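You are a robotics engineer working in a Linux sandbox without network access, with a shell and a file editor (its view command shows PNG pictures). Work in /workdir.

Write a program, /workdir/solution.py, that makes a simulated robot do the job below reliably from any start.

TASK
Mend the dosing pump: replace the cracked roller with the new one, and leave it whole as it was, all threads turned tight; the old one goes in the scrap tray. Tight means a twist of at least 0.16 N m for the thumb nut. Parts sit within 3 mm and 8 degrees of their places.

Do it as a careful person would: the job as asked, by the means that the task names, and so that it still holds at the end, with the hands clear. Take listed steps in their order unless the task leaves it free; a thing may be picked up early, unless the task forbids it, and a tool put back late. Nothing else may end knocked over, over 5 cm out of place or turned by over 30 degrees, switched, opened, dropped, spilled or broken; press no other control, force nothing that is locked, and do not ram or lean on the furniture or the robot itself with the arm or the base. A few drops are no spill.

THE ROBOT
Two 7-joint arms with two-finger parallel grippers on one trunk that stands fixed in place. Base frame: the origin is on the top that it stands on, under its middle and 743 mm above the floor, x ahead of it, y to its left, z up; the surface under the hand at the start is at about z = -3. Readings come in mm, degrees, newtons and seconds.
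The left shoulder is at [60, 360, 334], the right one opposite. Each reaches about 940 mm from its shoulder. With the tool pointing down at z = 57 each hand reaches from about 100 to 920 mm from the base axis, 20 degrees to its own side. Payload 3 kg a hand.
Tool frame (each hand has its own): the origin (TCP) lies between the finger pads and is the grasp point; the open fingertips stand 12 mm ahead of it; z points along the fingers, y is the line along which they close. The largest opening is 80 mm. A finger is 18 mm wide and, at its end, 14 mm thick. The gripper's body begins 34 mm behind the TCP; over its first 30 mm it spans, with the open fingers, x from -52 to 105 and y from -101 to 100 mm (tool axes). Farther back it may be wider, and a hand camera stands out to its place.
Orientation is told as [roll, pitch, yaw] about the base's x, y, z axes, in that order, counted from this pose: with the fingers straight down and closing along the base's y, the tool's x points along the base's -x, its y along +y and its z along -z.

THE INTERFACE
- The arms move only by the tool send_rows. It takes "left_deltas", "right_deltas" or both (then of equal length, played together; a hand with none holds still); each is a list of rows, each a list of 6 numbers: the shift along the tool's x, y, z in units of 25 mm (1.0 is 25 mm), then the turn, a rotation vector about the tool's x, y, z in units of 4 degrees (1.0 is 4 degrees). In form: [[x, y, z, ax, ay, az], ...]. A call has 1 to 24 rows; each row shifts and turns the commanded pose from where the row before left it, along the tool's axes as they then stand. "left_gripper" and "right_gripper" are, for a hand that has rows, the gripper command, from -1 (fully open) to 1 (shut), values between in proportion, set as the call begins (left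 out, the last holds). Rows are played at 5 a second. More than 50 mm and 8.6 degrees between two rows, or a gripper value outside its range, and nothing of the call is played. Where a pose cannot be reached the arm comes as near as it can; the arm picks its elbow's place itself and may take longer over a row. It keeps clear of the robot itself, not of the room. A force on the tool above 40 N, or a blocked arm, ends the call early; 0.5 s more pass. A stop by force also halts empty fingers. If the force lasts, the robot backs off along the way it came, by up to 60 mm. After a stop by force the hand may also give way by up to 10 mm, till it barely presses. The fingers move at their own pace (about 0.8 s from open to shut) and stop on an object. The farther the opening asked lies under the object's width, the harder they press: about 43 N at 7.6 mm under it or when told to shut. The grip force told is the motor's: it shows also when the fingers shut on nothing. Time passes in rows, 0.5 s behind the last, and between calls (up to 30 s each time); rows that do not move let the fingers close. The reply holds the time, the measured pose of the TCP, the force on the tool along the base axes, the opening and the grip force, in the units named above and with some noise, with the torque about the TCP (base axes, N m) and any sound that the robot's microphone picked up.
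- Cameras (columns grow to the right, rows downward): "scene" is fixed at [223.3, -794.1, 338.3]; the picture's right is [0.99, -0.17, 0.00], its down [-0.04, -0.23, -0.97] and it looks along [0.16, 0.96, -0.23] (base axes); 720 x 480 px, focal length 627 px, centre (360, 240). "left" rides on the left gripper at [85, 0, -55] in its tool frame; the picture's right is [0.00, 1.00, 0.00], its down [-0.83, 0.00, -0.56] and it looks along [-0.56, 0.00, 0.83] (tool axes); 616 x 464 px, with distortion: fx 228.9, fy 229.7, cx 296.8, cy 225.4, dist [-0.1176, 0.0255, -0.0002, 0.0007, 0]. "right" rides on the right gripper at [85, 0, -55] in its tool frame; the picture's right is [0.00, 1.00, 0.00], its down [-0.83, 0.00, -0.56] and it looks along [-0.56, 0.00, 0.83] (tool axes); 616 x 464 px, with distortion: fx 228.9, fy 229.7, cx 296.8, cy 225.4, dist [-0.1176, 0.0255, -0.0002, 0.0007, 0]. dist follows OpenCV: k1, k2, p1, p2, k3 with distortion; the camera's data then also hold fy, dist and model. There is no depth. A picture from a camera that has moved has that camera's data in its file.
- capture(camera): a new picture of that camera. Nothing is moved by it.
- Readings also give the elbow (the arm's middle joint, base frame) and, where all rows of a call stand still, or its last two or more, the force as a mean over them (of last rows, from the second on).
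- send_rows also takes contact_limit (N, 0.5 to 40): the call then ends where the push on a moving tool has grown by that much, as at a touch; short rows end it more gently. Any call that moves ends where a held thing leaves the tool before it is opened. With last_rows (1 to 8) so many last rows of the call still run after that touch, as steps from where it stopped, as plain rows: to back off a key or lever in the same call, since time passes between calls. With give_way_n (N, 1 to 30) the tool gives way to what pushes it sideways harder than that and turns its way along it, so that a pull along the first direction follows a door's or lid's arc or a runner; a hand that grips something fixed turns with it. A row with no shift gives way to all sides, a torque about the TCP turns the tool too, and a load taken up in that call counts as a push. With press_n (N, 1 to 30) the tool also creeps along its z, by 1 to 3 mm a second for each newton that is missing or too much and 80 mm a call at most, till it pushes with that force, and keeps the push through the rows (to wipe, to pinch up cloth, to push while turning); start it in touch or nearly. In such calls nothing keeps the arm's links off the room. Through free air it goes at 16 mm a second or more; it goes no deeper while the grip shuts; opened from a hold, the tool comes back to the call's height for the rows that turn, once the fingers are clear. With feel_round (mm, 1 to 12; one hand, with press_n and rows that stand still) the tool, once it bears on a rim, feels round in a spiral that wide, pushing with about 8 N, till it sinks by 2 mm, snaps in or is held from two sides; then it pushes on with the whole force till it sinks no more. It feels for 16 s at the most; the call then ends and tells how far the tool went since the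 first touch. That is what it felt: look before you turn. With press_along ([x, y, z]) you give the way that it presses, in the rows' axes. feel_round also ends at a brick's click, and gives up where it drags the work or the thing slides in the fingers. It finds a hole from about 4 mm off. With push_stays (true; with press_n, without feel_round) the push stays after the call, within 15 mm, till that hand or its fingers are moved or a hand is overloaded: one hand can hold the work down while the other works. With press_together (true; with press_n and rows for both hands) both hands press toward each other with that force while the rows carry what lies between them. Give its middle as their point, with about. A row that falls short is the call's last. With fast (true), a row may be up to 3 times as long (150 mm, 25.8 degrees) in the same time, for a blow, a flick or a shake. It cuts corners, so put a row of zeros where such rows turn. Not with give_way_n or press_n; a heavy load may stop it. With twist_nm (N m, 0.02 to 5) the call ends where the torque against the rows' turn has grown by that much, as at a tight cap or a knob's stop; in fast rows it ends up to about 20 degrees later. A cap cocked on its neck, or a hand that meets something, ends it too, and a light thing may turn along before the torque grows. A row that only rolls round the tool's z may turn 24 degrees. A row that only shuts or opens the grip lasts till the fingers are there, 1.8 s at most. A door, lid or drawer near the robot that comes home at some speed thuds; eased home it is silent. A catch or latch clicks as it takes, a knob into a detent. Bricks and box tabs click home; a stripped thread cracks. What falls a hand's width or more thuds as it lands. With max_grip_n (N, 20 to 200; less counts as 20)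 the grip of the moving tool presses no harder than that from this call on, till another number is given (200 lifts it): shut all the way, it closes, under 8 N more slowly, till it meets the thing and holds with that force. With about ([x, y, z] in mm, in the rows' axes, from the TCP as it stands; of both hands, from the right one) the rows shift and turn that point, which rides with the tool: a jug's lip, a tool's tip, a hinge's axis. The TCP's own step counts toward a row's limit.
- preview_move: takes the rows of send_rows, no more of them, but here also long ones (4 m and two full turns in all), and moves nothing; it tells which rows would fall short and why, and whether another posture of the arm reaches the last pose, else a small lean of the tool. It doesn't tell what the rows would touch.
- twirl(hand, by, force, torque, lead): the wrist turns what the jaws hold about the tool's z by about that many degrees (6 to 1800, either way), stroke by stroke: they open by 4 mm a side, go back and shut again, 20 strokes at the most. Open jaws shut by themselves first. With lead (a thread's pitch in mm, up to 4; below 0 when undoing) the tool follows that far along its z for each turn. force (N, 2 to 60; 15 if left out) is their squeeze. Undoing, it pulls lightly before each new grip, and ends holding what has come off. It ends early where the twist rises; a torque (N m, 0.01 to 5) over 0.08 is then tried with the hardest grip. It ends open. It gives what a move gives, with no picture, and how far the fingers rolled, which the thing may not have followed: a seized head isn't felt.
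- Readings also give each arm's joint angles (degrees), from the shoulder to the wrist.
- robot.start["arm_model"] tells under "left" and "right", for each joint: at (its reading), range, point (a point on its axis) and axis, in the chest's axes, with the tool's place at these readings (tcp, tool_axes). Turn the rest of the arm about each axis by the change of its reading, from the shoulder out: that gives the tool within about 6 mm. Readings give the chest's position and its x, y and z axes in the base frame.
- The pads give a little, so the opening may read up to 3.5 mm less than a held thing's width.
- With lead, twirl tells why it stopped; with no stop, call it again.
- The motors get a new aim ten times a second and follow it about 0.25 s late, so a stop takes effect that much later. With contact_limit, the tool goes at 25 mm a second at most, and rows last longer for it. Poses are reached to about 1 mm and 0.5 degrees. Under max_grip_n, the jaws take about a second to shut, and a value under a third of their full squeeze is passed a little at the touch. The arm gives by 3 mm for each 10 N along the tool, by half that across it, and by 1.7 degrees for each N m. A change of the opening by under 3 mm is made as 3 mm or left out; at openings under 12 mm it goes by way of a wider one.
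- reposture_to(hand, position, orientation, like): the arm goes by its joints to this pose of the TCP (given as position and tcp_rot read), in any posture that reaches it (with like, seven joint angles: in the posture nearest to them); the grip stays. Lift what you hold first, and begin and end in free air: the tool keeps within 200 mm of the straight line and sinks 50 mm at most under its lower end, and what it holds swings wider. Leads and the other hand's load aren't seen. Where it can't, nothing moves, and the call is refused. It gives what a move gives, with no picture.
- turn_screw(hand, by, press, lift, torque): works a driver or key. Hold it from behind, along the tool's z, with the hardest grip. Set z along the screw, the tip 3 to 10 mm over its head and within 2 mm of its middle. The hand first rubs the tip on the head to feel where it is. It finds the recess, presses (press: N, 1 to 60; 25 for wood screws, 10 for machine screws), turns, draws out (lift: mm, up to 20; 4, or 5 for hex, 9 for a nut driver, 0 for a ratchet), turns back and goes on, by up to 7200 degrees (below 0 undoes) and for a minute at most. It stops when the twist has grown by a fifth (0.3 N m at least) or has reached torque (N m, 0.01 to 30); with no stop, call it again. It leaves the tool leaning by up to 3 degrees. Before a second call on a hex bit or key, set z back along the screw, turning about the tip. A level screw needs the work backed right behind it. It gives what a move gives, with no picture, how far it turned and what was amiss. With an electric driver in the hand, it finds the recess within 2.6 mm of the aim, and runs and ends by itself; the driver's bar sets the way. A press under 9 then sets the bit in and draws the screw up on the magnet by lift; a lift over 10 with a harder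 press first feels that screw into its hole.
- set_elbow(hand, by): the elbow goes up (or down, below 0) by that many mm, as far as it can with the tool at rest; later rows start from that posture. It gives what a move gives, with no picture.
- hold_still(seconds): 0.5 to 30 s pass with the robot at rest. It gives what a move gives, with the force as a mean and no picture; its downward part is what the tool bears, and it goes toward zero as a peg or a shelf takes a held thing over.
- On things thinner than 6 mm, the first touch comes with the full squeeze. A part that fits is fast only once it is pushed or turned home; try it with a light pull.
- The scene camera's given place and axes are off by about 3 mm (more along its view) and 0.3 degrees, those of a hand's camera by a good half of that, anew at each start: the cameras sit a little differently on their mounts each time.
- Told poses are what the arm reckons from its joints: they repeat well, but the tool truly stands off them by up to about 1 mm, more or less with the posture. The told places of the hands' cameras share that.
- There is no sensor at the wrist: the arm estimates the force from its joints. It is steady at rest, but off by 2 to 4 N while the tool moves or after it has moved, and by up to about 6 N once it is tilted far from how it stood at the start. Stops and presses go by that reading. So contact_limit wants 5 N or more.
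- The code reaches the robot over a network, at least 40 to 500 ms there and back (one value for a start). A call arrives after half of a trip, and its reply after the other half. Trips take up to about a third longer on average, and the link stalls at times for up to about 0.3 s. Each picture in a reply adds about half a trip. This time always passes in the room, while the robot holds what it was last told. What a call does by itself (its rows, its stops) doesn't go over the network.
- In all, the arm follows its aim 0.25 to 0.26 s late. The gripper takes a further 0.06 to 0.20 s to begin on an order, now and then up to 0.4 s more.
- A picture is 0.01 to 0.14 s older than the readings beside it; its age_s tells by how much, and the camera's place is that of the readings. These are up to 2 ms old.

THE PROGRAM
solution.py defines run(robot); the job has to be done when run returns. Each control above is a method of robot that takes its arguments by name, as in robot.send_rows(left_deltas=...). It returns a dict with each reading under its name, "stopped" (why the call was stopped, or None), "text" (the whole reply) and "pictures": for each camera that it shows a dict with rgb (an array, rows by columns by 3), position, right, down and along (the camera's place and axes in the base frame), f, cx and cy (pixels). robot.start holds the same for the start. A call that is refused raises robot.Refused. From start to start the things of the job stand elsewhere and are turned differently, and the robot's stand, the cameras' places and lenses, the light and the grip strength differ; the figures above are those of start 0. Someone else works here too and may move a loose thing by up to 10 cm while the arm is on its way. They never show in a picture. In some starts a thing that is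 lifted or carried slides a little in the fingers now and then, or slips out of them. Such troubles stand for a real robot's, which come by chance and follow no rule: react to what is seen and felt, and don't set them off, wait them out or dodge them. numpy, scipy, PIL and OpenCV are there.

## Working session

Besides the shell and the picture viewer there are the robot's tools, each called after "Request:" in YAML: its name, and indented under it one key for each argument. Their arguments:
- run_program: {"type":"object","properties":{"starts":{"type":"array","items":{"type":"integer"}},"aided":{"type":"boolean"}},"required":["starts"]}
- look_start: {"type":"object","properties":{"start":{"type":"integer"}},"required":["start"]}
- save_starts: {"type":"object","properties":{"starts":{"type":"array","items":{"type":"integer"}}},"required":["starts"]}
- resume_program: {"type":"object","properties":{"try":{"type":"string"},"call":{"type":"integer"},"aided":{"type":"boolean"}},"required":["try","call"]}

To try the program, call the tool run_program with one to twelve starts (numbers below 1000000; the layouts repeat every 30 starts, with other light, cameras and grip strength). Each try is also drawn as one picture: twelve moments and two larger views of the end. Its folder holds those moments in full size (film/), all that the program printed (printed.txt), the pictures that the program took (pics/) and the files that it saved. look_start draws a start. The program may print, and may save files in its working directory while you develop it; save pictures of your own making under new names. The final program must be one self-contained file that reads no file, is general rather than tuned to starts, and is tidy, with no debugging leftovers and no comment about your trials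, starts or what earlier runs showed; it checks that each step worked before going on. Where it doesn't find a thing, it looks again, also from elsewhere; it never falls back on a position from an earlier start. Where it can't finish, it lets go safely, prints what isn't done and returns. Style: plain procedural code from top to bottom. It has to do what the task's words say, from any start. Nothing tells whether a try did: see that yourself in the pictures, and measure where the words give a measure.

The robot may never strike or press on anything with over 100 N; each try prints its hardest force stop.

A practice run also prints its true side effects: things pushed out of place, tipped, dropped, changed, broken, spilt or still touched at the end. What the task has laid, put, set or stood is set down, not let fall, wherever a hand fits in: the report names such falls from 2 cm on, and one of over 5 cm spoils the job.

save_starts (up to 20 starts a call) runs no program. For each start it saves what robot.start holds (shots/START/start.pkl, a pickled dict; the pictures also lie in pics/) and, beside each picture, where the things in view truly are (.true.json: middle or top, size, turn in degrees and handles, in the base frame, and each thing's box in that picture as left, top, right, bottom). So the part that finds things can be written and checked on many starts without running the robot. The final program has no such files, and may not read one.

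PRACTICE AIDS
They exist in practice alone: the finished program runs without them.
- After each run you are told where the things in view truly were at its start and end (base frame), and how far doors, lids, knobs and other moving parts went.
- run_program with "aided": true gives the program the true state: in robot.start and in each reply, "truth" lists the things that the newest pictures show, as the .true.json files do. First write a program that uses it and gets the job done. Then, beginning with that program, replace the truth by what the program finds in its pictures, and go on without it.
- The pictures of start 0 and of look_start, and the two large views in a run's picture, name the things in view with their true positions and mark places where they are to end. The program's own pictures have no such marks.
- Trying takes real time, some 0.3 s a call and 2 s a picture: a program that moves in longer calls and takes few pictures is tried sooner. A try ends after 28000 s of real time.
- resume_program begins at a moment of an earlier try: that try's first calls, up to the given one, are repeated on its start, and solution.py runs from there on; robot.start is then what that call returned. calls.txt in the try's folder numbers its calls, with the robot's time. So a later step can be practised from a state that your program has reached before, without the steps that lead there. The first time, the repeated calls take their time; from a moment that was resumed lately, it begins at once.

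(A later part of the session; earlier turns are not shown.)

```bash
cd /workdir/dev && wc -l src/*.py && cat src/a_base.py
```

```text
  261 src/a_base.py
  348 src/b_see.py
  315 src/c_move.py
  294 src/d_hand.py
  396 src/e_job.py
   89 src/z_harness.py
 1703 total
"""Replace the cracked roller of the dosing pump.

The arm that has more room at the pump does the job, guided by its hand camera. The other
one is parked, and only fetches loose parts that the first can't get at.
Cover, thumb nut and rotor plate come off and are laid on the table, the cracked roller
goes into the scrap tray, the new one onto its pin, and the pump is put together again.

Lengths are in mm, angles in degrees. The sizes given here are nominal: they are
multiplied by a scale that is measured by touch, from the table to the top of the cover.
"""
import contextlib
import functools
import itertools
import re
from types import SimpleNamespace

import cv2
import numpy as np
from scipy.optimize import minimize
from scipy.spatial.transform import Rotation

AXES = np.eye(3)
UP = AXES[2]
TOOL_DOWN = np.diag([-1.0, 1.0, -1.0])
STILL = [0.0] * 6

SHOULDER = (60.0, 360.0, 0.0)           # of the left arm; the right arm is its mirror image
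HOME = (330.0, 30.0, 350.0)             # where the hand has room on all sides
PARK = (500.0, 450.0, 560.0)            # where it is out of the other arm's way
CAMERA = np.array([85.0, 0.0, -55.0])   # in the tool's axes
FINGERTIP = 12.0                        # ahead of the TCP
WRIST = 207.0                           # behind the TCP
WRIST_NEAR, WRIST_FAR = 308.0, 750.0    # from the shoulder: the arm is cramped nearer, and stretched farther
WRIST_X = 140.0                         # behind this, the trunk is in the way
YAW_RANGE = (-200.0, 40.0)              # what the left wrist allows
PITCH_RANGE = (-30.0, 45.0)             # what the hand's body allows close to the table
SPARE = 14.0                            # how much wider than a part the jaws are opened
BODY_ROW = 380                          # below this row a picture shows the gripper's body

BOX_TOP, RING_TOP, PIN_TOP, STUD_TOP, COVER_TOP = 49.5, 60.0, 81.0, 97.0, 110.0
PIN_CIRCLE = 18.5
OVER_TWO_EYES = 45.5                    # the width of the rotor plate
NUT_RIM = 2.6                           # the middle of the knurled rim, over the middle of the nut
THREAD_PITCH = 1.25
NUT_TORQUE = 0.25                       # N m; tight is 0.16
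LEAFLET_LEAN = 61.0

SURE = dict(dark=0.4, yellow=0.52, red=0.5, brown=0.33, pale=0.6)   # the likeness from which a part counts as seen

CELL = 3.0                              # of the map of the table
MAP_X, MAP_Y = np.meshgrid(np.arange(90, 700, CELL), np.arange(-520, 580, CELL), indexing="ij")

job = SimpleNamespace()                 # all that is known about the robot and the room


class Trouble(Exception):
    """A step didn't work out."""


class OutOfReach(Trouble):
    """The arm has fallen short of a pose."""


# ---------------------------------------------------------------- geometry

def norm(vector):
    return float(np.linalg.norm(vector))


def wrap(angle, about=0.0, period=360.0):
    return (angle - about + period / 2) % period - period / 2 + about


def heading(vector):
    return float(np.degrees(np.arctan2(vector[1], vector[0])))


def toward(angle):
    return np.array([np.cos(np.radians(angle)), np.sin(np.radians(angle)), 0.0])


def tilt_of(axis):
    return float(np.degrees(np.arccos(np.clip(axis[2], -1, 1))))


def turned(yaw, pitch=0.0):
    return Rotation.from_euler("ZY", [yaw, pitch], degrees=True).as_matrix()


def tool_axes(yaw, pitch):
    """A positive pitch raises the camera's side of the hand."""
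    return turned(yaw, pitch) @ TOOL_DOWN


def at_height(point, z):
    return np.array([point[0], point[1], z], float)


def ramp(values, zero, one):
    return np.clip((values - zero) / (one - zero), 0, 1)


def blur(image, sigma):
    return cv2.GaussianBlur(image, (0, 0), sigma)


# ---------------------------------------------------------------- the parts

def disc(radius, low, high, shade=1.0, end_shade=None, at=(0, 0)):
    """A round piece of a part, with the shades that it has in the part's colour map."""
    angles = np.linspace(0, 2 * np.pi, 36, endpoint=False)
    return prism(radius * np.c_[np.cos(angles), np.sin(angles)] + at, low, high, shade, end_shade)


def prism(outline, low, high, shade=1.0, end_shade=None):
    corners = np.c_[np.tile(outline, (2, 1)), np.repeat([low, high], len(outline))]
    return corners, shade, shade if end_shade is None else end_shade


def make_part(name, colour, pieces, body, rests, width, tip, seat_height):
    """The origin of a part is the middle of the cylinder that it is gripped by.

    pieces: how it looks, from the bottom up. body: the cylinders (radius, low, high, x, y) that it fills.
    rests: the tilts at which it comes to rest on a flat top. width: the opening that the jaws read on it.
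    tip: where the fingertips stand along its axis. seat_height: of its origin over the table when it is fitted.
    """
    rims = np.vstack([disc(radius, low, high, at=at)[0] for radius, low, high, *at in body])
    return SimpleNamespace(name=name, colour=colour, pieces=pieces, body=body, rests=rests, width=width, tip=tip,
                           seat_height=seat_height, rims=rims, foot=-rims[:, 2].min(), radius=rims[:, 0].max(),
                           p=None, R=AXES, grip_yaw=0.0, beyond=None,
                           fitted=False, seat=None, seat_yaw=0.0, seat_grip_yaw=0.0)


def make_roller(name, colour):
    pieces = [disc(3.4, -11, -11, 0), disc(10, -11, 11, 0.65, 1), disc(3.4, 11, 11, 0)]
    return make_part(name, colour, pieces, [(10, -11, 11, 0, 0)], (0, 90), 18.4, 0.0, 64.0)


def make_parts():
    arms, eyes = [], []
    for angle in (0, 120, 240):
        along, across = PIN_CIRCLE * toward(angle)[:2], 5.3 * toward(angle + 90)[:2]
        arms += [prism([across, -across, along - across, along + across], -7.5, -3.5),
                 disc(7.3, -7.5, -3.3, at=along), disc(3.3, -3.3, -3.3, 0, at=along)]
        eyes.append((7.3, -7.5, -3.3, *along))
    job.cover = make_part("cover", "dark", [disc(45, -13, -13, -0.3), disc(10, -12, -6), disc(14.15, -6, 6)],
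                          [(45, -72.5, -12, 0, 0), (14.5, -12, 6, 0, 0)], (0, 90), 27.9, -10.5, 122.0)
    job.nut = make_part("thumb nut", "yellow", [disc(6.5, -7.5, -2.3), disc(14.3, -2.3, 7.5)],
                        [(6.5, -7.5, -2.3, 0, 0), (14.5, -2.3, 7.5, 0, 0)], (0, 90, 180), 27.9, -5.5, 95.5)
    job.plate = make_part("rotor plate", "red", arms + [disc(11, -7.5, 6.5)],
                          eyes + [(11, -7.5, 7.5, 0, 0)], (0, 117, 180), 20.5, -1.1, 82.5)
    job.old = make_roller("cracked roller", "brown")
    job.new = make_roller("new roller", "pale")
    job.bore = SimpleNamespace(colour="hole", pieces=[disc(3.4, 11, 11)])
    job.parts = [job.cover, job.nut, job.plate, job.old, job.new]


def is_roller(part):
    return part is job.old or part is job.new


def height(nominal):
    return job.table + nominal * job.scale


def lowest(part, R):
    """How far the part reaches under its origin in the attitude R."""
    return -job.scale * (part.rims @ R[2]).min()


# ---------------------------------------------------------------- room to move

def block(middle, R, half):
    """An obstacle: a box by its three half sizes, or a cylinder by its radius and half height."""
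    return np.asarray(middle, float), R, np.asarray(half, float)


def standing(place, yaw, half, top):
    return block(at_height(place, (job.table + top) / 2), turned(yaw), [*half, (top - job.table) / 2])


def part_blocks(part):
    return [block(part.p + job.scale * part.R @ [x, y, (low + high) / 2], part.R,
                  job.scale * np.array([radius, (high - low) / 2])) for radius, low, high, x, y in part.body]


def pump_blocks():
    if job.pump is None:
        return []
    s, yaw = job.scale, job.pump_yaw
    return [standing(job.pump, yaw, [58 * s, 73 * s], height(BOX_TOP)),
            standing(job.pump, yaw, [59 * s, 88 * s], height(4)),
            standing(job.pump + 64 * s * toward(yaw), yaw, [9, 18], height(BOX_TOP)),
            standing(job.pump, yaw, [42 * s], height(RING_TOP)),
            standing(job.pump, yaw, [29 * s], height(PIN_TOP)),
            standing(job.pump, yaw, [5], height(STUD_TOP))]


def tray_blocks():
    walls = []
    for side in range(4):
        yaw, half = job.tray.yaw + 90 * side, np.roll(job.tray.half, side)
        walls.append(standing(job.tray.p + (half[0] - 3) * toward(yaw), yaw, [5, half[1] + 2], height(28)))
    return walls


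def obstacles(but=None):
    blocks = pump_blocks() + job.leaflet + (tray_blocks() if job.tray else [])
    for part in job.parts:
        if part.p is not None and part is not but and part is not job.held:
            blocks += part_blocks(part)
    return blocks


def gap(points, blocks):
    """The least distance from the points to the blocks; negative inside."""
    least = np.inf
    for middle, R, half in blocks:
        local = np.abs((np.atleast_2d(points) - middle) @ R)
        if len(half) == 2:
            local = np.c_[np.hypot(local[:, 0], local[:, 1]), local[:, 2]]
        local = local - half
        least = min(least, (np.linalg.norm(np.maximum(local, 0), axis=1) + np.minimum(local.max(1), 0)).min())
    return least


def finger_boxes(opening):
    inner = opening / 2
    return [((-9, 9), (side * inner, side * (inner + thick)), span) for side in (-1, 1)
            for thick, span in ((14, (-9, FINGERTIP)), (21, (-17, -9)), (27, (-36, -17)))]


@functools.lru_cache
def hand_points(opening):
    """Points on the skin of the hand and wrist, in the tool's axes."""
    boxes = finger_boxes(opening) + [((-23, 23), (-101, 101), (-55, -35)), ((-33, 33), (-101, 101), (-112, -55)),
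                                     ((-52, -25), (-15, 15), (-85, -47)), ((33, 106), (-14, 14), (-90, -54)),
                                     ((-46, 46), (-46, 46), (-240, -112))]
    points = []
    for spans in boxes:
        step = 12 if spans[2][1] > -55 else 25
        grid = np.stack(np.meshgrid(*[np.linspace(a, b, int(abs(b - a) / step) + 2) for a, b in spans]), -1)
        skin = np.ones(grid.shape[:3], bool)
        skin[1:-1, 1:-1, 1:-1] = False
        points.append(grid[skin])
    return np.vstack(points)


def held_points():
    return job.scale * job.held.rims[::2] @ job.hold.R.T + job.hold.p


def placed(points, pose):
    p, yaw, pitch = pose
    return points @ tool_axes(yaw, pitch).T + p


def in_sight(eye, point, margin=0.0):
    return gap(np.linspace(point, eye, 60), pump_blocks() + job.leaflet) > margin
```

```bash
cd /workdir/dev && cat src/b_see.py
```

```text
# ---------------------------------------------------------------- pictures

def channels(picture):
    return np.log(blur(picture["rgb"].astype(np.float32), 0.7) + 3)


def tints(logs):
    return np.diff(logs - job.arm.white, axis=-1)


def learn_colours(picture):
    """Takes white from the gripper's body, and the table's tint from a picture that is mostly table."""
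    logs = channels(picture)
    body = logs[410:450, 100:500].mean((0, 1))
    job.arm.white = body - body.mean()
    job.arm.table_tint = np.median(tints(logs[:200]), (0, 1))


def make_view(picture, R, opening):
    """Adds colour maps, from 0 to 1, to a picture."""
    logs = channels(picture)
    red, green, blue = (logs - job.arm.white).transpose(2, 0, 1)
    off_tint = np.linalg.norm(blur(tints(logs), 0.8) - job.arm.table_tint, axis=2)
    table = ramp(off_tint / norm(job.arm.table_tint), 0.85, 0.3)
    light = np.log(np.exp(logs).mean(2))
    light -= np.median(light[:BODY_ROW][table[:BODY_ROW] >= np.percentile(table[:BODY_ROW], 85)])
    hole = ramp(light - blur(light, 5), 0, -0.7)
    view = dict(picture, tool=R, grain=1, edges={}, table=table, light=light, hole=hole, warmth=red - green,
                yellow=ramp(green - blue, 0.3, 0.7) * ramp(red - green, 0.75, 0.55),
                red=ramp(red - green, 0.45, 0.8),
                brown=ramp(red - green, 0.05, 0.25) * ramp(red - green, 0.9, 0.6)
                * ramp(green - blue - 1.4 * (red - green), 0.35, 0.05) * (1 - hole),
                dark=ramp(light, 0.3, -0.9),
                pale=0.7 * ramp(light, -0.1, 1.1) + 0.3 * (1 - table))
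    view["open"] = np.ones(light.shape, np.float32)
    view["open"][BODY_ROW:] = 0
    for _, across, along in finger_boxes(opening + 1):
        face = np.array(list(itertools.product([9], across, along)))
        pixels = project(view, (face - CAMERA) @ R.T + picture["position"])
        cv2.fillConvexPoly(view["open"], cv2.convexHull(pixels.round().astype(np.int32)), 0)
    return view


def eye_of(view):
    return view["position"] + view["tool"] @ job.arm.camera_error


def project(view, points):
    rays = np.atleast_2d(points) - eye_of(view)
    depth = np.maximum(rays @ view["along"], 1.0)
    x, y = np.clip(rays @ view["right"] / depth, -3, 3), np.clip(rays @ view["down"] / depth, -3, 3)
    k1, k2, p1, p2, k3 = view["dist"]
    r2 = x * x + y * y
    radial = 1 + r2 * (k1 + r2 * (k2 + r2 * k3))
    return np.c_[view["f"] * (x * radial + 2 * p1 * x * y + p2 * (r2 + 2 * x * x)) + view["cx"],
                 view["fy"] * (y * radial + p1 * (r2 + 2 * y * y) + 2 * p2 * x * y) + view["cy"]]


def ray_through(view, pixel):
    lens = np.array([[view["f"], 0, view["cx"]], [0, view["fy"], view["cy"]], [0, 0, 1]])
    x, y = cv2.undistortPointsIter(np.array([[pixel]], float), lens, np.array(view["dist"], float), None, None,
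                                   (cv2.TERM_CRITERIA_COUNT, 30, 0))[0, 0]
    ray = x * np.array(view["right"]) + y * np.array(view["down"]) + view["along"]
    return ray / norm(ray)


def sample(view, colour, points):
    """A colour map at points in the room; zero where the hand hides them."""
    pixels = project(view, np.reshape(points, (-1, 3))).astype(np.float32).reshape(len(points), -1, 2)
    return cv2.remap(view[colour] * view["open"], pixels, None, cv2.INTER_LINEAR)


def from_above(view, colour, z):
    return sample(view, colour, np.dstack([MAP_X, MAP_Y, np.full(MAP_X.shape, z)]))


def distances_to(place):
    return np.hypot(MAP_X - place[0], MAP_Y - place[1])


def peaks(response, count, apart):
    """The places and values of the highest peaks in a map of the table."""
    response, found = response.copy(), []
    for _ in range(count):
        cell = np.unravel_index(response.argmax(), response.shape)
        found.append((np.array([MAP_X[cell], MAP_Y[cell], 0.0]), float(response[cell])))
        response[distances_to(found[-1][0]) < apart] = -np.inf
    return found


def patch(yaw, along, across):
    """A filter for maps of the table: the mean over a turned rectangle."""
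    reach = np.ceil(np.hypot(np.abs(along).max(), np.abs(across).max()) / CELL)
    x, y = CELL * np.mgrid[-reach:reach + 1, -reach:reach + 1]
    u, v, _ = np.tensordot(turned(yaw).T, [x, y, 0 * x], 1)
    inside = (u >= along[0]) & (u <= along[1]) & (v >= across[0]) & (v <= across[1])
    return (inside / inside.sum()).astype(np.float32)


def mean_over(image, yaw, along, across):
    return cv2.filter2D(image, -1, patch(yaw, along, across), borderType=cv2.BORDER_REPLICATE)


# ---------------------------------------------------------------- matching parts with pictures

def window(part, view, p, R, margin):
    """The rows and columns that the part covers, or None if it is out of the picture."""
    pixels = project(view, job.scale * np.vstack([piece[0] for piece in part.pieces]) @ R.T + p)
    size, margin = (view["open"].shape[1], BODY_ROW), margin * view["grain"]
    low, high = np.clip([pixels.min(0) - margin, pixels.max(0) + margin], 0, size).astype(int)
    middle = project(view, p)[0]
    if min(*middle, *(size - middle)) < 5 or not view["open"][int(middle[1]), int(middle[0])]:
        return None
    return slice(low[1], high[1]), slice(low[0], high[0])


def edges(image, grain):
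    return blur(image, 0.7 * grain) - blur(image, 2.5 * grain)


def coarse(view, p):
    """The view with its edges as soft as they would be from far off."""
    return dict(view, grain=np.clip(round(1.4 * view["f"] / norm(p - eye_of(view))), 1, 3))


def sketch(part, view, p, R, area):
    """The edges that the part would show in its colour map."""
    rows, columns = area
    size = (columns.stop - columns.start, rows.stop - rows.start)
    canvas = np.zeros((3 * size[1], 3 * size[0]), np.float32)
    level = (eye_of(view) - p) @ R[:, 2] / job.scale
    for corners, shade, end_shade in part.pieces[::1 if level > 0 else -1]:
        pixels = project(view, job.scale * corners @ R.T + p) - (columns.start, rows.start)
        pixels = (16 * (3 * pixels + 1)).round().astype(np.int32)
        cv2.fillConvexPoly(canvas, cv2.convexHull(pixels), shade, shift=4)
        if end_shade != shade and not corners[0, 2] < level < corners[-1, 2]:
            cv2.fillConvexPoly(canvas, np.split(pixels, 2)[int(level > 0)], end_shade, shift=4)
    return edges(cv2.resize(canvas, size, interpolation=cv2.INTER_AREA), view["grain"]) * view["open"][area]


def edges_seen(view, colour):
    key = colour, view["grain"]
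    if key not in view["edges"]:
        view["edges"][key] = edges(view[colour], view["grain"]) * view["open"]
    return view["edges"][key]


def likeness(part, view, p, R):
    """How well the picture shows the part in that pose, up to 1."""
    area = window(part, view, p, R, 8)
    if area is None:
        return 0.0
    drawn, seen = sketch(part, view, p, R, area), edges_seen(view, part.colour)[area]
    near = np.minimum(blur(np.abs(drawn), 1.5 * view["grain"]) / 0.05, 1)
    return float((drawn * seen).sum() / np.sqrt((drawn ** 2).sum() * (near * (seen ** 2 + 4e-4)).sum() + 1e-9))


def line_of_sight(part, view, p, R, reach):
    """The ray to the part's origin, searched for within reach of p."""
    area = window(part, view, p, R, 5)
    if area is None:
        return None
    pad = int(reach * view["f"] / norm(p - eye_of(view))) + 1
    seen = np.pad(edges_seen(view, part.colour), pad)
    seen = seen[area[0].start:area[0].stop + 2 * pad, area[1].start:area[1].stop + 2 * pad]
    shift = cv2.minMaxLoc(cv2.matchTemplate(seen, sketch(part, view, p, R, area), cv2.TM_CCORR))[3]
    return ray_through(view, project(view, p)[0] + shift - pad)


def triangulate(part, views, p, R, reach):
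    """Where the lines of sight meet; where they leave it open, the height of p is kept."""
    normal, target = np.diag([1e-6, 1e-6, 0.004]), np.diag([1e-6, 1e-6, 0.004]) @ p
    for view in views:
        ray = line_of_sight(part, view, p, R, reach)
        if ray is not None:
            across = AXES - np.outer(ray, ray)
            normal, target = normal + across, target + across @ eye_of(view)
    return np.linalg.solve(normal, target)


def climb(score, count):
    """The highest score near zero, for arguments that matter in steps of about one."""
    best = np.zeros(count)
    for size in (1.0, 0.4):
        simplex = best + size * np.vstack([np.zeros(count), np.eye(count)])
        best = minimize(lambda u: -score(u), best, method="Nelder-Mead",
                        options=dict(initial_simplex=simplex, xatol=0.04, fatol=1, maxfev=60 * count)).x
    return best


def refine(part, views, p, R, shifts, turns=()):
    """The best pose near (p, R) by the given shifts and turns, and its likeness in each view."""
    shifts, turns = np.reshape(shifts, (-1, 3)), np.reshape(turns, (-1, 3))

    def pose(u):
        turn = Rotation.from_rotvec(4 * u[len(shifts):] @ turns, degrees=True).as_matrix()
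        return p + u[:len(shifts)] @ shifts, turn @ R

    best = climb(lambda u: sum(likeness(part, view, *pose(u)) for view in views), len(shifts) + len(turns))
    return *pose(best), [likeness(part, view, *pose(best)) for view in views]


def attitudes(part, tilt):
    """The ways in which a loose part may be turned when it rests at that tilt."""
    yaw = heading(part.R[:, 0]) if part.R[2, 2] > 0.7 else part.seat_yaw
    turns = range(0, 360, 20) if tilt % 180 else range(-60, 60, 12) if part is job.plate else [0]
    return [turned(yaw + turn, -tilt) for turn in turns]


def rough_poses(part, views, place, support, reach):
    """The best (likeness, p, R) near that place for each tilt that the part may rest at, the best first."""
    views, best = [coarse(view, place) for view in views], []
    for tilt in part.rests:
        poses = []
        for R in attitudes(part, tilt):
            p = triangulate(part, views, at_height(place, support + lowest(part, R)), R, reach)
            poses.append((np.mean([likeness(part, view, p, R) for view in views]), p, R))
        best.append(max(poses, key=lambda pose: pose[0]))
    return sorted(best, key=lambda pose: -pose[0])


def nut_way_up(views, p, R):
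    """A flat nut has the same outline either way up, but its top is plain and its underside has a collar."""
    rim = p + NUT_RIM * job.scale * R[:, 2]
    upright = R if R[2, 2] > 0 else R @ TOOL_DOWN
    rings = job.scale * np.array([disc(radius, 5, 5)[0][:36] for radius in np.arange(6, 11, 0.5)]) @ upright.T + rim
    sectors = [sample(view, "light", rings).reshape(len(rings), 12, 3).mean(2) for view in views]
    ridge = np.median(np.abs(np.diff(sectors, 2, axis=1)).max(1))
    R = upright @ TOOL_DOWN if ridge > 0.035 else upright
    return rim - NUT_RIM * job.scale * R[:, 2], R


def exact_pose(part, views, place, support, reach):
    """(p, R, likeness in each view) of a part near that place: at rest on a flat top, unless it clearly leans."""
    soft, fits = [coarse(view, place) for view in views], []
    for _, p, R in rough_poses(part, views, place, support, reach):
        resting = [UP] if part is job.plate or abs(R[2, 2]) < 0.9 else []
        for turns, doubt in ((resting, 0.0), (R.T if part is job.plate else R.T[:2], 0.06)):
            fit = refine(part, views, *refine(part, soft, p, R, AXES, turns)[:2], AXES, turns)
            fits.append((np.mean(fit[2]) - doubt, *fit))
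    _, p, R, likes = max(fits, key=lambda fit: fit[0])
    if part is job.nut and abs(R[2, 2]) > 0.7:
        p, R = nut_way_up(views, p, R)
    if is_roller(part) and R[2, 2] < 0:
        R = R @ TOOL_DOWN
    return p, R, likes


def support_at(place):
    """The height of what a part would lie on."""
    return height(BOX_TOP) if gap(at_height(place, height(25)), pump_blocks()[:1]) < 0 else job.table


def spots(plan, width):
    """The places where something of about that width stands out in a map of the table, however faintly."""
    size = width / CELL
    round_about = blur(plan, 0.8 * size)
    spread = np.sqrt(np.maximum(blur(plan ** 2, 0.8 * size) - round_about ** 2, 0) + 0.05 ** 2)
    return [place for place, value in peaks((blur(plan, 0.25 * size) - round_about) / spread, 14, 25) if value > 0.4]


def sightings(part, views):
    """The places where the pictures seem to show a loose part, the likeliest first."""
    others = [pin for pin in job.pins if part is job.new and norm(pin - part.seat) > 1]
    seeds, found = [], []
    for view, support, rise in itertools.product(views, (job.table, height(BOX_TOP)), {part.foot, part.radius}):
        for place in spots(from_above(view, part.colour, support + rise), part.width):
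            point = at_height(place, support + rise)
            if support_at(place) == support and in_sight(eye_of(view), point) and \
                    all(norm(point - seed) > 10 for seed in seeds):
                seeds.append(point)
    for seed in seeds:
        seen = [view for view in views if in_sight(eye_of(view), seed) and window(part, view, seed, AXES, 0)]
        if not seen:
            continue
        like, p, R = rough_poses(part, seen, seed, support_at(seed), 8)[0]
        resting = -12 < p[2] - lowest(part, R) - support_at(p) < (50 if norm((p - job.pump)[:2]) < 45 else 25)
        if like > 0.4 and resting and gap(p, tray_blocks()) > 0 and all(norm(p - pin) > 12 for pin in others):
            found.append((like * min(len(seen), 3) ** 0.3, p))
    places = []
    for _, p in sorted(found, key=lambda item: -item[0]):
        if all(norm(p - other) > 20 for other in places):
            places.append(p)
    return places


# ---------------------------------------------------------------- the things that stand on the table

def map_table(views):
    """Marks where the bare table is seen in any of the pictures."""
    bare = np.max([blur(from_above(view, "table", job.table), 0.7) for view in views], 0)
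    job.taken = ramp(bare, 0.95, 0.75).astype(np.float32)


def find_pump(views):
    """Looks for the pump's footprint with the cover's knob over it. Tells whether it was found."""
    yaws = np.arange(-30, 31, 3)
    fits = np.array([2.3 * mean_over(job.taken, yaw, (-58, 58), (-86, 86))
                     - 2.3 * mean_over(job.taken, yaw, (-80, 80), (-108, 108)) for yaw in yaws])
    found = []
    for place, value in peaks(fits.max(0), 8, 60):
        p = triangulate(job.cover, views, at_height(place, height(job.cover.seat_height)), AXES, 20)
        like = np.mean(sorted(likeness(job.cover, view, p, AXES) for view in views)[-3:])
        if value > 0.3 and like > 0.3 and abs(p[2] - height(job.cover.seat_height)) < 30:
            found.append((like + value, p))
    if found:
        job.cover.p = max(found, key=lambda item: item[0])[1]
        job.pump = at_height(job.cover.p, 0)
        job.pump_yaw = float(yaws[fits[:, distances_to(job.pump) < 10].max(1).argmax()])
    return bool(found)


def find_leaflet():
    """The leaflet's foot is the long straight end of the bare table behind the pump; it leans back from there."""
    behind = MAP_X > job.pump[0] + 75
    feet = []
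    for yaw in np.arange(-40, 41, 2):
        step = mean_over(job.taken, yaw, (1, 12), (-180, 180)) - mean_over(job.taken, yaw, (-12, -1), (-180, 180))
        feet.append((*peaks(step * behind, 1, 0)[0], yaw))
    place, value, yaw = max(feet, key=lambda foot: foot[1])
    job.leaflet = []
    if value > 0.5:
        along = np.arange(-330, 331, CELL)
        line = place + 8 * toward(yaw) + along[:, None] * toward(yaw + 90)
        cells = ((line[:, 1::-1] - (MAP_Y[0, 0], MAP_X[0, 0])) / CELL).astype(np.float32)[None]
        bare = along[cv2.remap(job.taken, cells, None, cv2.INTER_LINEAR)[0] < 0.5]
        right, left = max(bare[bare < -150], default=-330), min(bare[bare > 150], default=330)
        R = turned(yaw, -LEAFLET_LEAN)
        foot = at_height(place, job.table + 10) + (left + right) / 2 * toward(yaw + 90)
        job.leaflet = [block(foot + R @ [160, 0, -100], R, [175, (left - right) / 2, 100])]


def find_tray(views):
    """Looks for the yellow scrap tray. Tells whether it was found."""
    seen = np.sum([from_above(view, "open", height(14)) for view in views], 0)
    yellow = np.sum([from_above(view, "yellow", height(14)) > 0.25 for view in views], 0) > 0.5 * np.maximum(seen, 1)
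    outlines = cv2.findContours(yellow.astype(np.uint8), cv2.RETR_EXTERNAL, cv2.CHAIN_APPROX_NONE)[0]
    if not outlines:
        return False
    (column, row), size, angle = cv2.minAreaRect(max(outlines, key=cv2.contourArea))
    half = (np.array(size) + 1) * CELL / 2
    if half.min() < 38 or half.max() > 80:
        return False
    job.tray = SimpleNamespace(p=np.array([MAP_X[0, 0] + row * CELL, MAP_Y[0, 0] + column * CELL, 0]),
                               yaw=90 - angle, half=half)
    return True
```

```bash
cd /workdir/dev && cat src/c_move.py
```

```text
# ---------------------------------------------------------------- moving the arm

def make_arm(name, side):
    shoulder, home, park = np.array([SHOULDER, HOME, PARK]) * [1, side, 1]
    return SimpleNamespace(name=name, side=side, shoulder=shoulder, home=home, park=park,
                           yaws=sorted(side * yaw for yaw in YAW_RANGE),
                           camera_error=np.zeros(3), white=None, table_tint=None)


def reach(arm, place):
    return norm((place - arm.shoulder)[:2])


def bearing(place):
    return heading(place - job.arm.shoulder)


def reading(name):
    return job.reply[f"{job.arm.name}_{name}"]


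def for_arm(**arguments):
    return {f"{job.arm.name}_{name}": value for name, value in arguments.items()}


def measured():
    R = Rotation.from_euler("xyz", reading("tcp_rot"), degrees=True).as_matrix() @ TOOL_DOWN
    return np.array(reading("position"), float), R


def rebase():
    """Goes on from the measured pose instead of the commanded one."""
    job.p, job.R = measured()
    yaw, job.pitch, _ = Rotation.from_matrix(job.R @ TOOL_DOWN).as_euler("ZYX", degrees=True)
    job.yaw = wrap(yaw, job.arm.side * reading("joint angles")[6] + bearing(job.p))


def take_in(reply):
    """Keeps track of the hand and of the part in it. Returns why the call was stopped, if it was."""
    job.reply, stopped, part = reply, reply["stopped"] or "", job.held
    short = "out of reach" in reply["text"]
    if stopped or short:
        rebase()
    if part:
        p, R = measured()
        part.p, part.R = p + R @ job.hold.p, R @ job.hold.R
        if "left the tool" in stopped or reading("width") < 0.6 * job.hold.width:
            job.held, part.p = None, at_height(part.p, support_at(part.p) + part.foot)
            raise Trouble(f"the {part.name} has slipped out of the fingers")
    if short:
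        raise OutOfReach("the arm falls short of its aim")
    return stopped


def kept_out(p, radius):
    """The point, shifted away from the shoulder to at least that radius."""
    return p + max(0, radius - reach(job.arm, p)) * toward(bearing(p))


def route(start, end, step, turn=7.5):
    """Poses (p, yaw, pitch) from start to end, on a line that bends where it passes close to the shoulder."""
    first, last = (np.r_[p, yaw, pitch, min(reach(job.arm, p), 430)] for p, yaw, pitch in (start, end))
    bow = 1 / np.sinc((bearing(end[0]) - bearing(start[0])) / 360) ** 3
    count = int(max(1, np.ceil(bow * norm(end[0] - start[0]) / step), np.ceil(norm((last - first)[3:5]) / turn)))
    return [(kept_out(row[:3], row[5]), row[3], row[4]) for row in np.linspace(first, last, count + 1)]


def rows_through(p, R, poses):
    rows = []
    for next_p, yaw, pitch in poses:
        next_R = tool_axes(yaw, pitch)
        turn = Rotation.from_matrix(R.T @ next_R).as_rotvec(degrees=True)
        rows.append(np.r_[R.T @ (next_p - p) / 25, turn / 4].tolist())
        p, R = next_p, next_R
    return rows


def play(poses, **options):
    for first in range(0, len(poses), 24):
        some = poses[first:first + 24]
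        rows = rows_through(job.p, job.R, some)
        job.p, job.yaw, job.pitch = some[-1]
        job.R = tool_axes(job.yaw, job.pitch)
        stopped = take_in(job.robot.send_rows(**for_arm(deltas=rows), **options))
        if stopped:
            return stopped
    return ""


def move(p, yaw=None, pitch=None, step=30.0, **options):
    """Moves in a line. Returns why it was stopped, if it was."""
    end = (p, job.yaw if yaw is None else yaw, job.pitch if pitch is None else pitch)
    return play(route((job.p, job.yaw, job.pitch), end, step)[1:], **options)


def move_freely(p, yaw=None, pitch=None, step=30.0):
    if move(p, yaw, pitch, step):
        raise Trouble("the arm has met something on its way")


def settle(p, yaw, pitch):
    """Moves to a pose nearby and corrects what the arm has missed it by."""
    move_freely(p, yaw, pitch, 12)
    for _ in range(3):
        here, R = measured()
        if norm((here - p)[:2]) < 0.4 and abs(here[2] - p[2]) < 0.8 and norm(R - tool_axes(yaw, pitch)) < 0.015:
            return
        rebase()
        move_freely(p, yaw, pitch, 3)
    if norm(measured()[0] - p) > 3:
        raise Trouble("the arm is held off its aim")


def carried_points():
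    points = hand_points(reading("width"))
    return np.vstack([points, held_points()]) if job.held else points


def clear_height(poses, z, margin):
    """The least height of the TCP, from z upward, at which the hand has room in all these poses."""
    points, blocks = carried_points(), obstacles()
    cloud = np.vstack([placed(points, (at_height(p, 0), yaw, pitch)) for p, yaw, pitch in poses])
    z = max(z, job.table + margin - cloud[:, 2].min())
    while gap(cloud + z * UP, blocks) < margin:
        z += 6
    return z


def slack(pose):
    """How far the wrist keeps from where the arm is cramped or stretched."""
    wrist = placed(-WRIST * UP, pose)
    return min(reach(job.arm, wrist) - WRIST_NEAR, WRIST_FAR - reach(job.arm, wrist), wrist[0] - WRIST_X)


def way_to(pose, step, turn):
    """Up, across and down to the pose, over all that is in the way and round where the arm is cramped."""
    here = (job.p, job.yaw, job.pitch)
    level = [here, pose]
    if min(map(slack, route(here, pose, 15))) < min(0, slack(here), slack(pose)) - 5:
        level[1:1] = [(kept_out(p, 430), yaw, pitch) for p, yaw, pitch in level]
    across = sum((route(a, b, 15) for a, b in zip(level, level[1:])), [])
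    z = clear_height(across, min(max(job.p[2], pose[0][2]), 350), 12)
    corners = [here] + [(at_height(p, z), yaw, pitch) for p, yaw, pitch in level] + [pose]
    return [route(a, b, step, turn)[1:] for a, b in zip(corners, corners[1:])
            if norm(a[0] - b[0]) + abs(a[1] - b[1]) + abs(a[2] - b[2]) > 0.01]


def last_row_short(poses):
    """The number of the last of these poses that the arm would fall short of, or 0."""
    text = job.robot.preview_move(**for_arm(deltas=rows_through(job.p, job.R, poses)))["text"]
    short = re.search(r"fall short: row ([^(]*)", text)
    return max(map(int, re.findall(r"\d+", short.group(1)))) if short else 0


def edge_homeward():
    """Takes a step out of a place where the arm is stretched or hemmed in."""
    here, points, blocks = (job.p, job.yaw, job.pitch), carried_points(), obstacles()
    room = min(gap(placed(points, here), blocks) - 0.5, 8)
    steps = [job.p + length * toward(way) + rise * UP
             for length in (25, 60) for way in range(0, 360, 30) for rise in (0, 30)]
    for p in sorted(steps, key=lambda p: norm(p - job.arm.home)):
        way = route(here, (p, job.yaw, job.pitch), 8)[1:]
        if gap(np.vstack([placed(points, pose) for pose in way]), blocks) > room and not last_row_short(way):
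            return move_freely(p, step=12)


def go_to(pose):
    for tries_left in range(3, -1, -1):
        try:
            for leg in way_to(pose, 22 if job.held else 35, 7.5):
                if play(leg):
                    raise Trouble("the arm has met something on its way")
            return
        except OutOfReach:
            if not tries_left or norm((job.p - pose[0])[:2]) < 40:
                raise
            edge_homeward()


def straighten_arm():
    """The arm's spare joint drifts as it moves about. This untwists it, high over the table."""
    go_to((job.arm.home, 0, 0))
    take_in(job.robot.reposture_to(hand=job.arm.name, position=job.p.tolist(), orientation=[0, 0, 0],
                                   like=[50, -10, 0, 130, 0, 60, 50]))
    rebase()


def travel(p, yaw, pitch):
    if abs(reading("joint angles")[2]) > 40 and not job.held:
        straighten_arm()
    go_to((p, yaw, pitch))


def reachable(*poses):
    """Whether the arm reaches the poses, one after the other, and can rise from the last one."""
    p, yaw, pitch = poses[-1]
    asked = [*poses, (at_height(p, job.table + 80), yaw, pitch), (at_height(p, job.table + 150), yaw, pitch)]
    way = sum(way_to(poses[0], 70, 25), [])[-18:]
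    return last_row_short(way + asked) <= len(way)


def feel_down(z, expected, limit=6.0):
    """Lowers the hand toward z till it touches. A stop well above the expected height has to repeat to count."""
    for _ in range(2):
        if not move(at_height(job.p, z), step=2, contact_limit=limit):
            return False
        if job.p[2] < expected + 2:
            break
        limit += 2
    return True


def press(newtons, rows=8):
    """Pushes along the tool with that force."""
    take_in(job.robot.send_rows(**for_arm(deltas=[STILL] * rows), press_n=newtons))
    rebase()


def set_jaws(opening):
    take_in(job.robot.send_rows(**for_arm(deltas=[STILL], gripper=1 - opening / 40)))


def opening_for(part):
    return SPARE + (job.hold.width if part is job.held else part.width * job.scale)


def let_go():
    opening, job.held = opening_for(job.held), None
    set_jaws(opening)


# ---------------------------------------------------------------- looking

def capture():
    return job.robot.capture(camera=job.arm.name)["pictures"][job.arm.name]


def look():
    return make_view(capture(), measured()[1], reading("width"))


def use_arm(arm):
    """Goes on with that arm and its camera; the other arm is parked out to its side."""
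    if job.arm is not arm:
        go_to((job.arm.park, 0, 0))
        job.arm, job.failed_grips = arm, []
        rebase()
    if arm.white is None:
        travel(np.array([400.0, 200.0 * arm.side, 345.0]), 0, 20)
        learn_colours(capture())


def stance(place):
    """A yaw and pitch in which the arm can hold the camera over that place."""
    lean = np.clip((420 - reach(job.arm, place)) / 180, 0, 1)
    return lean * np.clip(bearing(place), -60, 60), lean * 30


def look_from(eye, yaw, pitch):
    """A picture with the camera as near to that place as there is room and reach for."""
    p = eye - tool_axes(yaw, pitch) @ CAMERA
    with contextlib.suppress(OutOfReach):
        travel(at_height(p, clear_height([(p, yaw, pitch)], p[2], 15)), yaw, pitch)
    return look()


def look_closely(point, distance=130.0, least_pitch=0.0):
    """Two pictures from the sides and one from straight above."""
    yaw, pitch = stance(point)
    above = point + distance * UP
    eyes = [above + 65 * toward(yaw + side) for side in (90, -90, 0, 45, -45)]
    eyes.sort(key=lambda eye: not in_sight(eye, point + 0.15 * (eye - point), 10))
    return [look_from(eye, yaw, max(pitch, least_pitch)) for eye in eyes[:2] + [above]]


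def look_over_table(wider=False):
    """Pictures of the whole work area from high above."""
    places = [(400, 200), (520, 50), (400, -100), (290, 30)]
    if wider:
        places = [(380, 380), (520, 330), (540, -20), (440, -200), (310, -200)]
    views = []
    for place in places:
        with contextlib.suppress(OutOfReach):
            travel(at_height(place, 345), 0, 20)
        views.append(look())
    return views


def pin_down(part, point):
    """Looks at a point from close by and, if the part is there, notes its pose. Tells whether it is."""
    views = look_closely(point)
    support = max(support_at(point), point[2] - max(part.foot, part.radius) - 3)
    p, R, likes = exact_pose(part, views, point, support, 14)
    if np.median(likes) < SURE[part.colour] or likes[-1] < 0.7 * SURE[part.colour]:
        return False
    if tilt_of(R[:, 2]) < (25 if part is job.nut and p[2] < support_at(p) + part.foot + 2 else 7):
        R = turned(heading(R[:, 0]))
    resting = support_at(p) + lowest(part, R)
    part.p, part.R = at_height(p, resting) if -5 < p[2] - resting < 3 else p, R
    return True


def locate(part):
    """Finds a loose part: first where it was last, then round about, then all over the table."""
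    if part.p is not None and pin_down(part, part.p):
        return
    last, part.p = part.p, None
    for attempt in range(0 if last is not None else 1, 3):
        views = look_over_table(attempt == 2) if attempt else look_closely(at_height(last, job.table), 310, 22)
        for point in sightings(part, views)[:3]:
            if pin_down(part, point):
                return
    raise Trouble(f"the {part.name} is nowhere to be seen")
```

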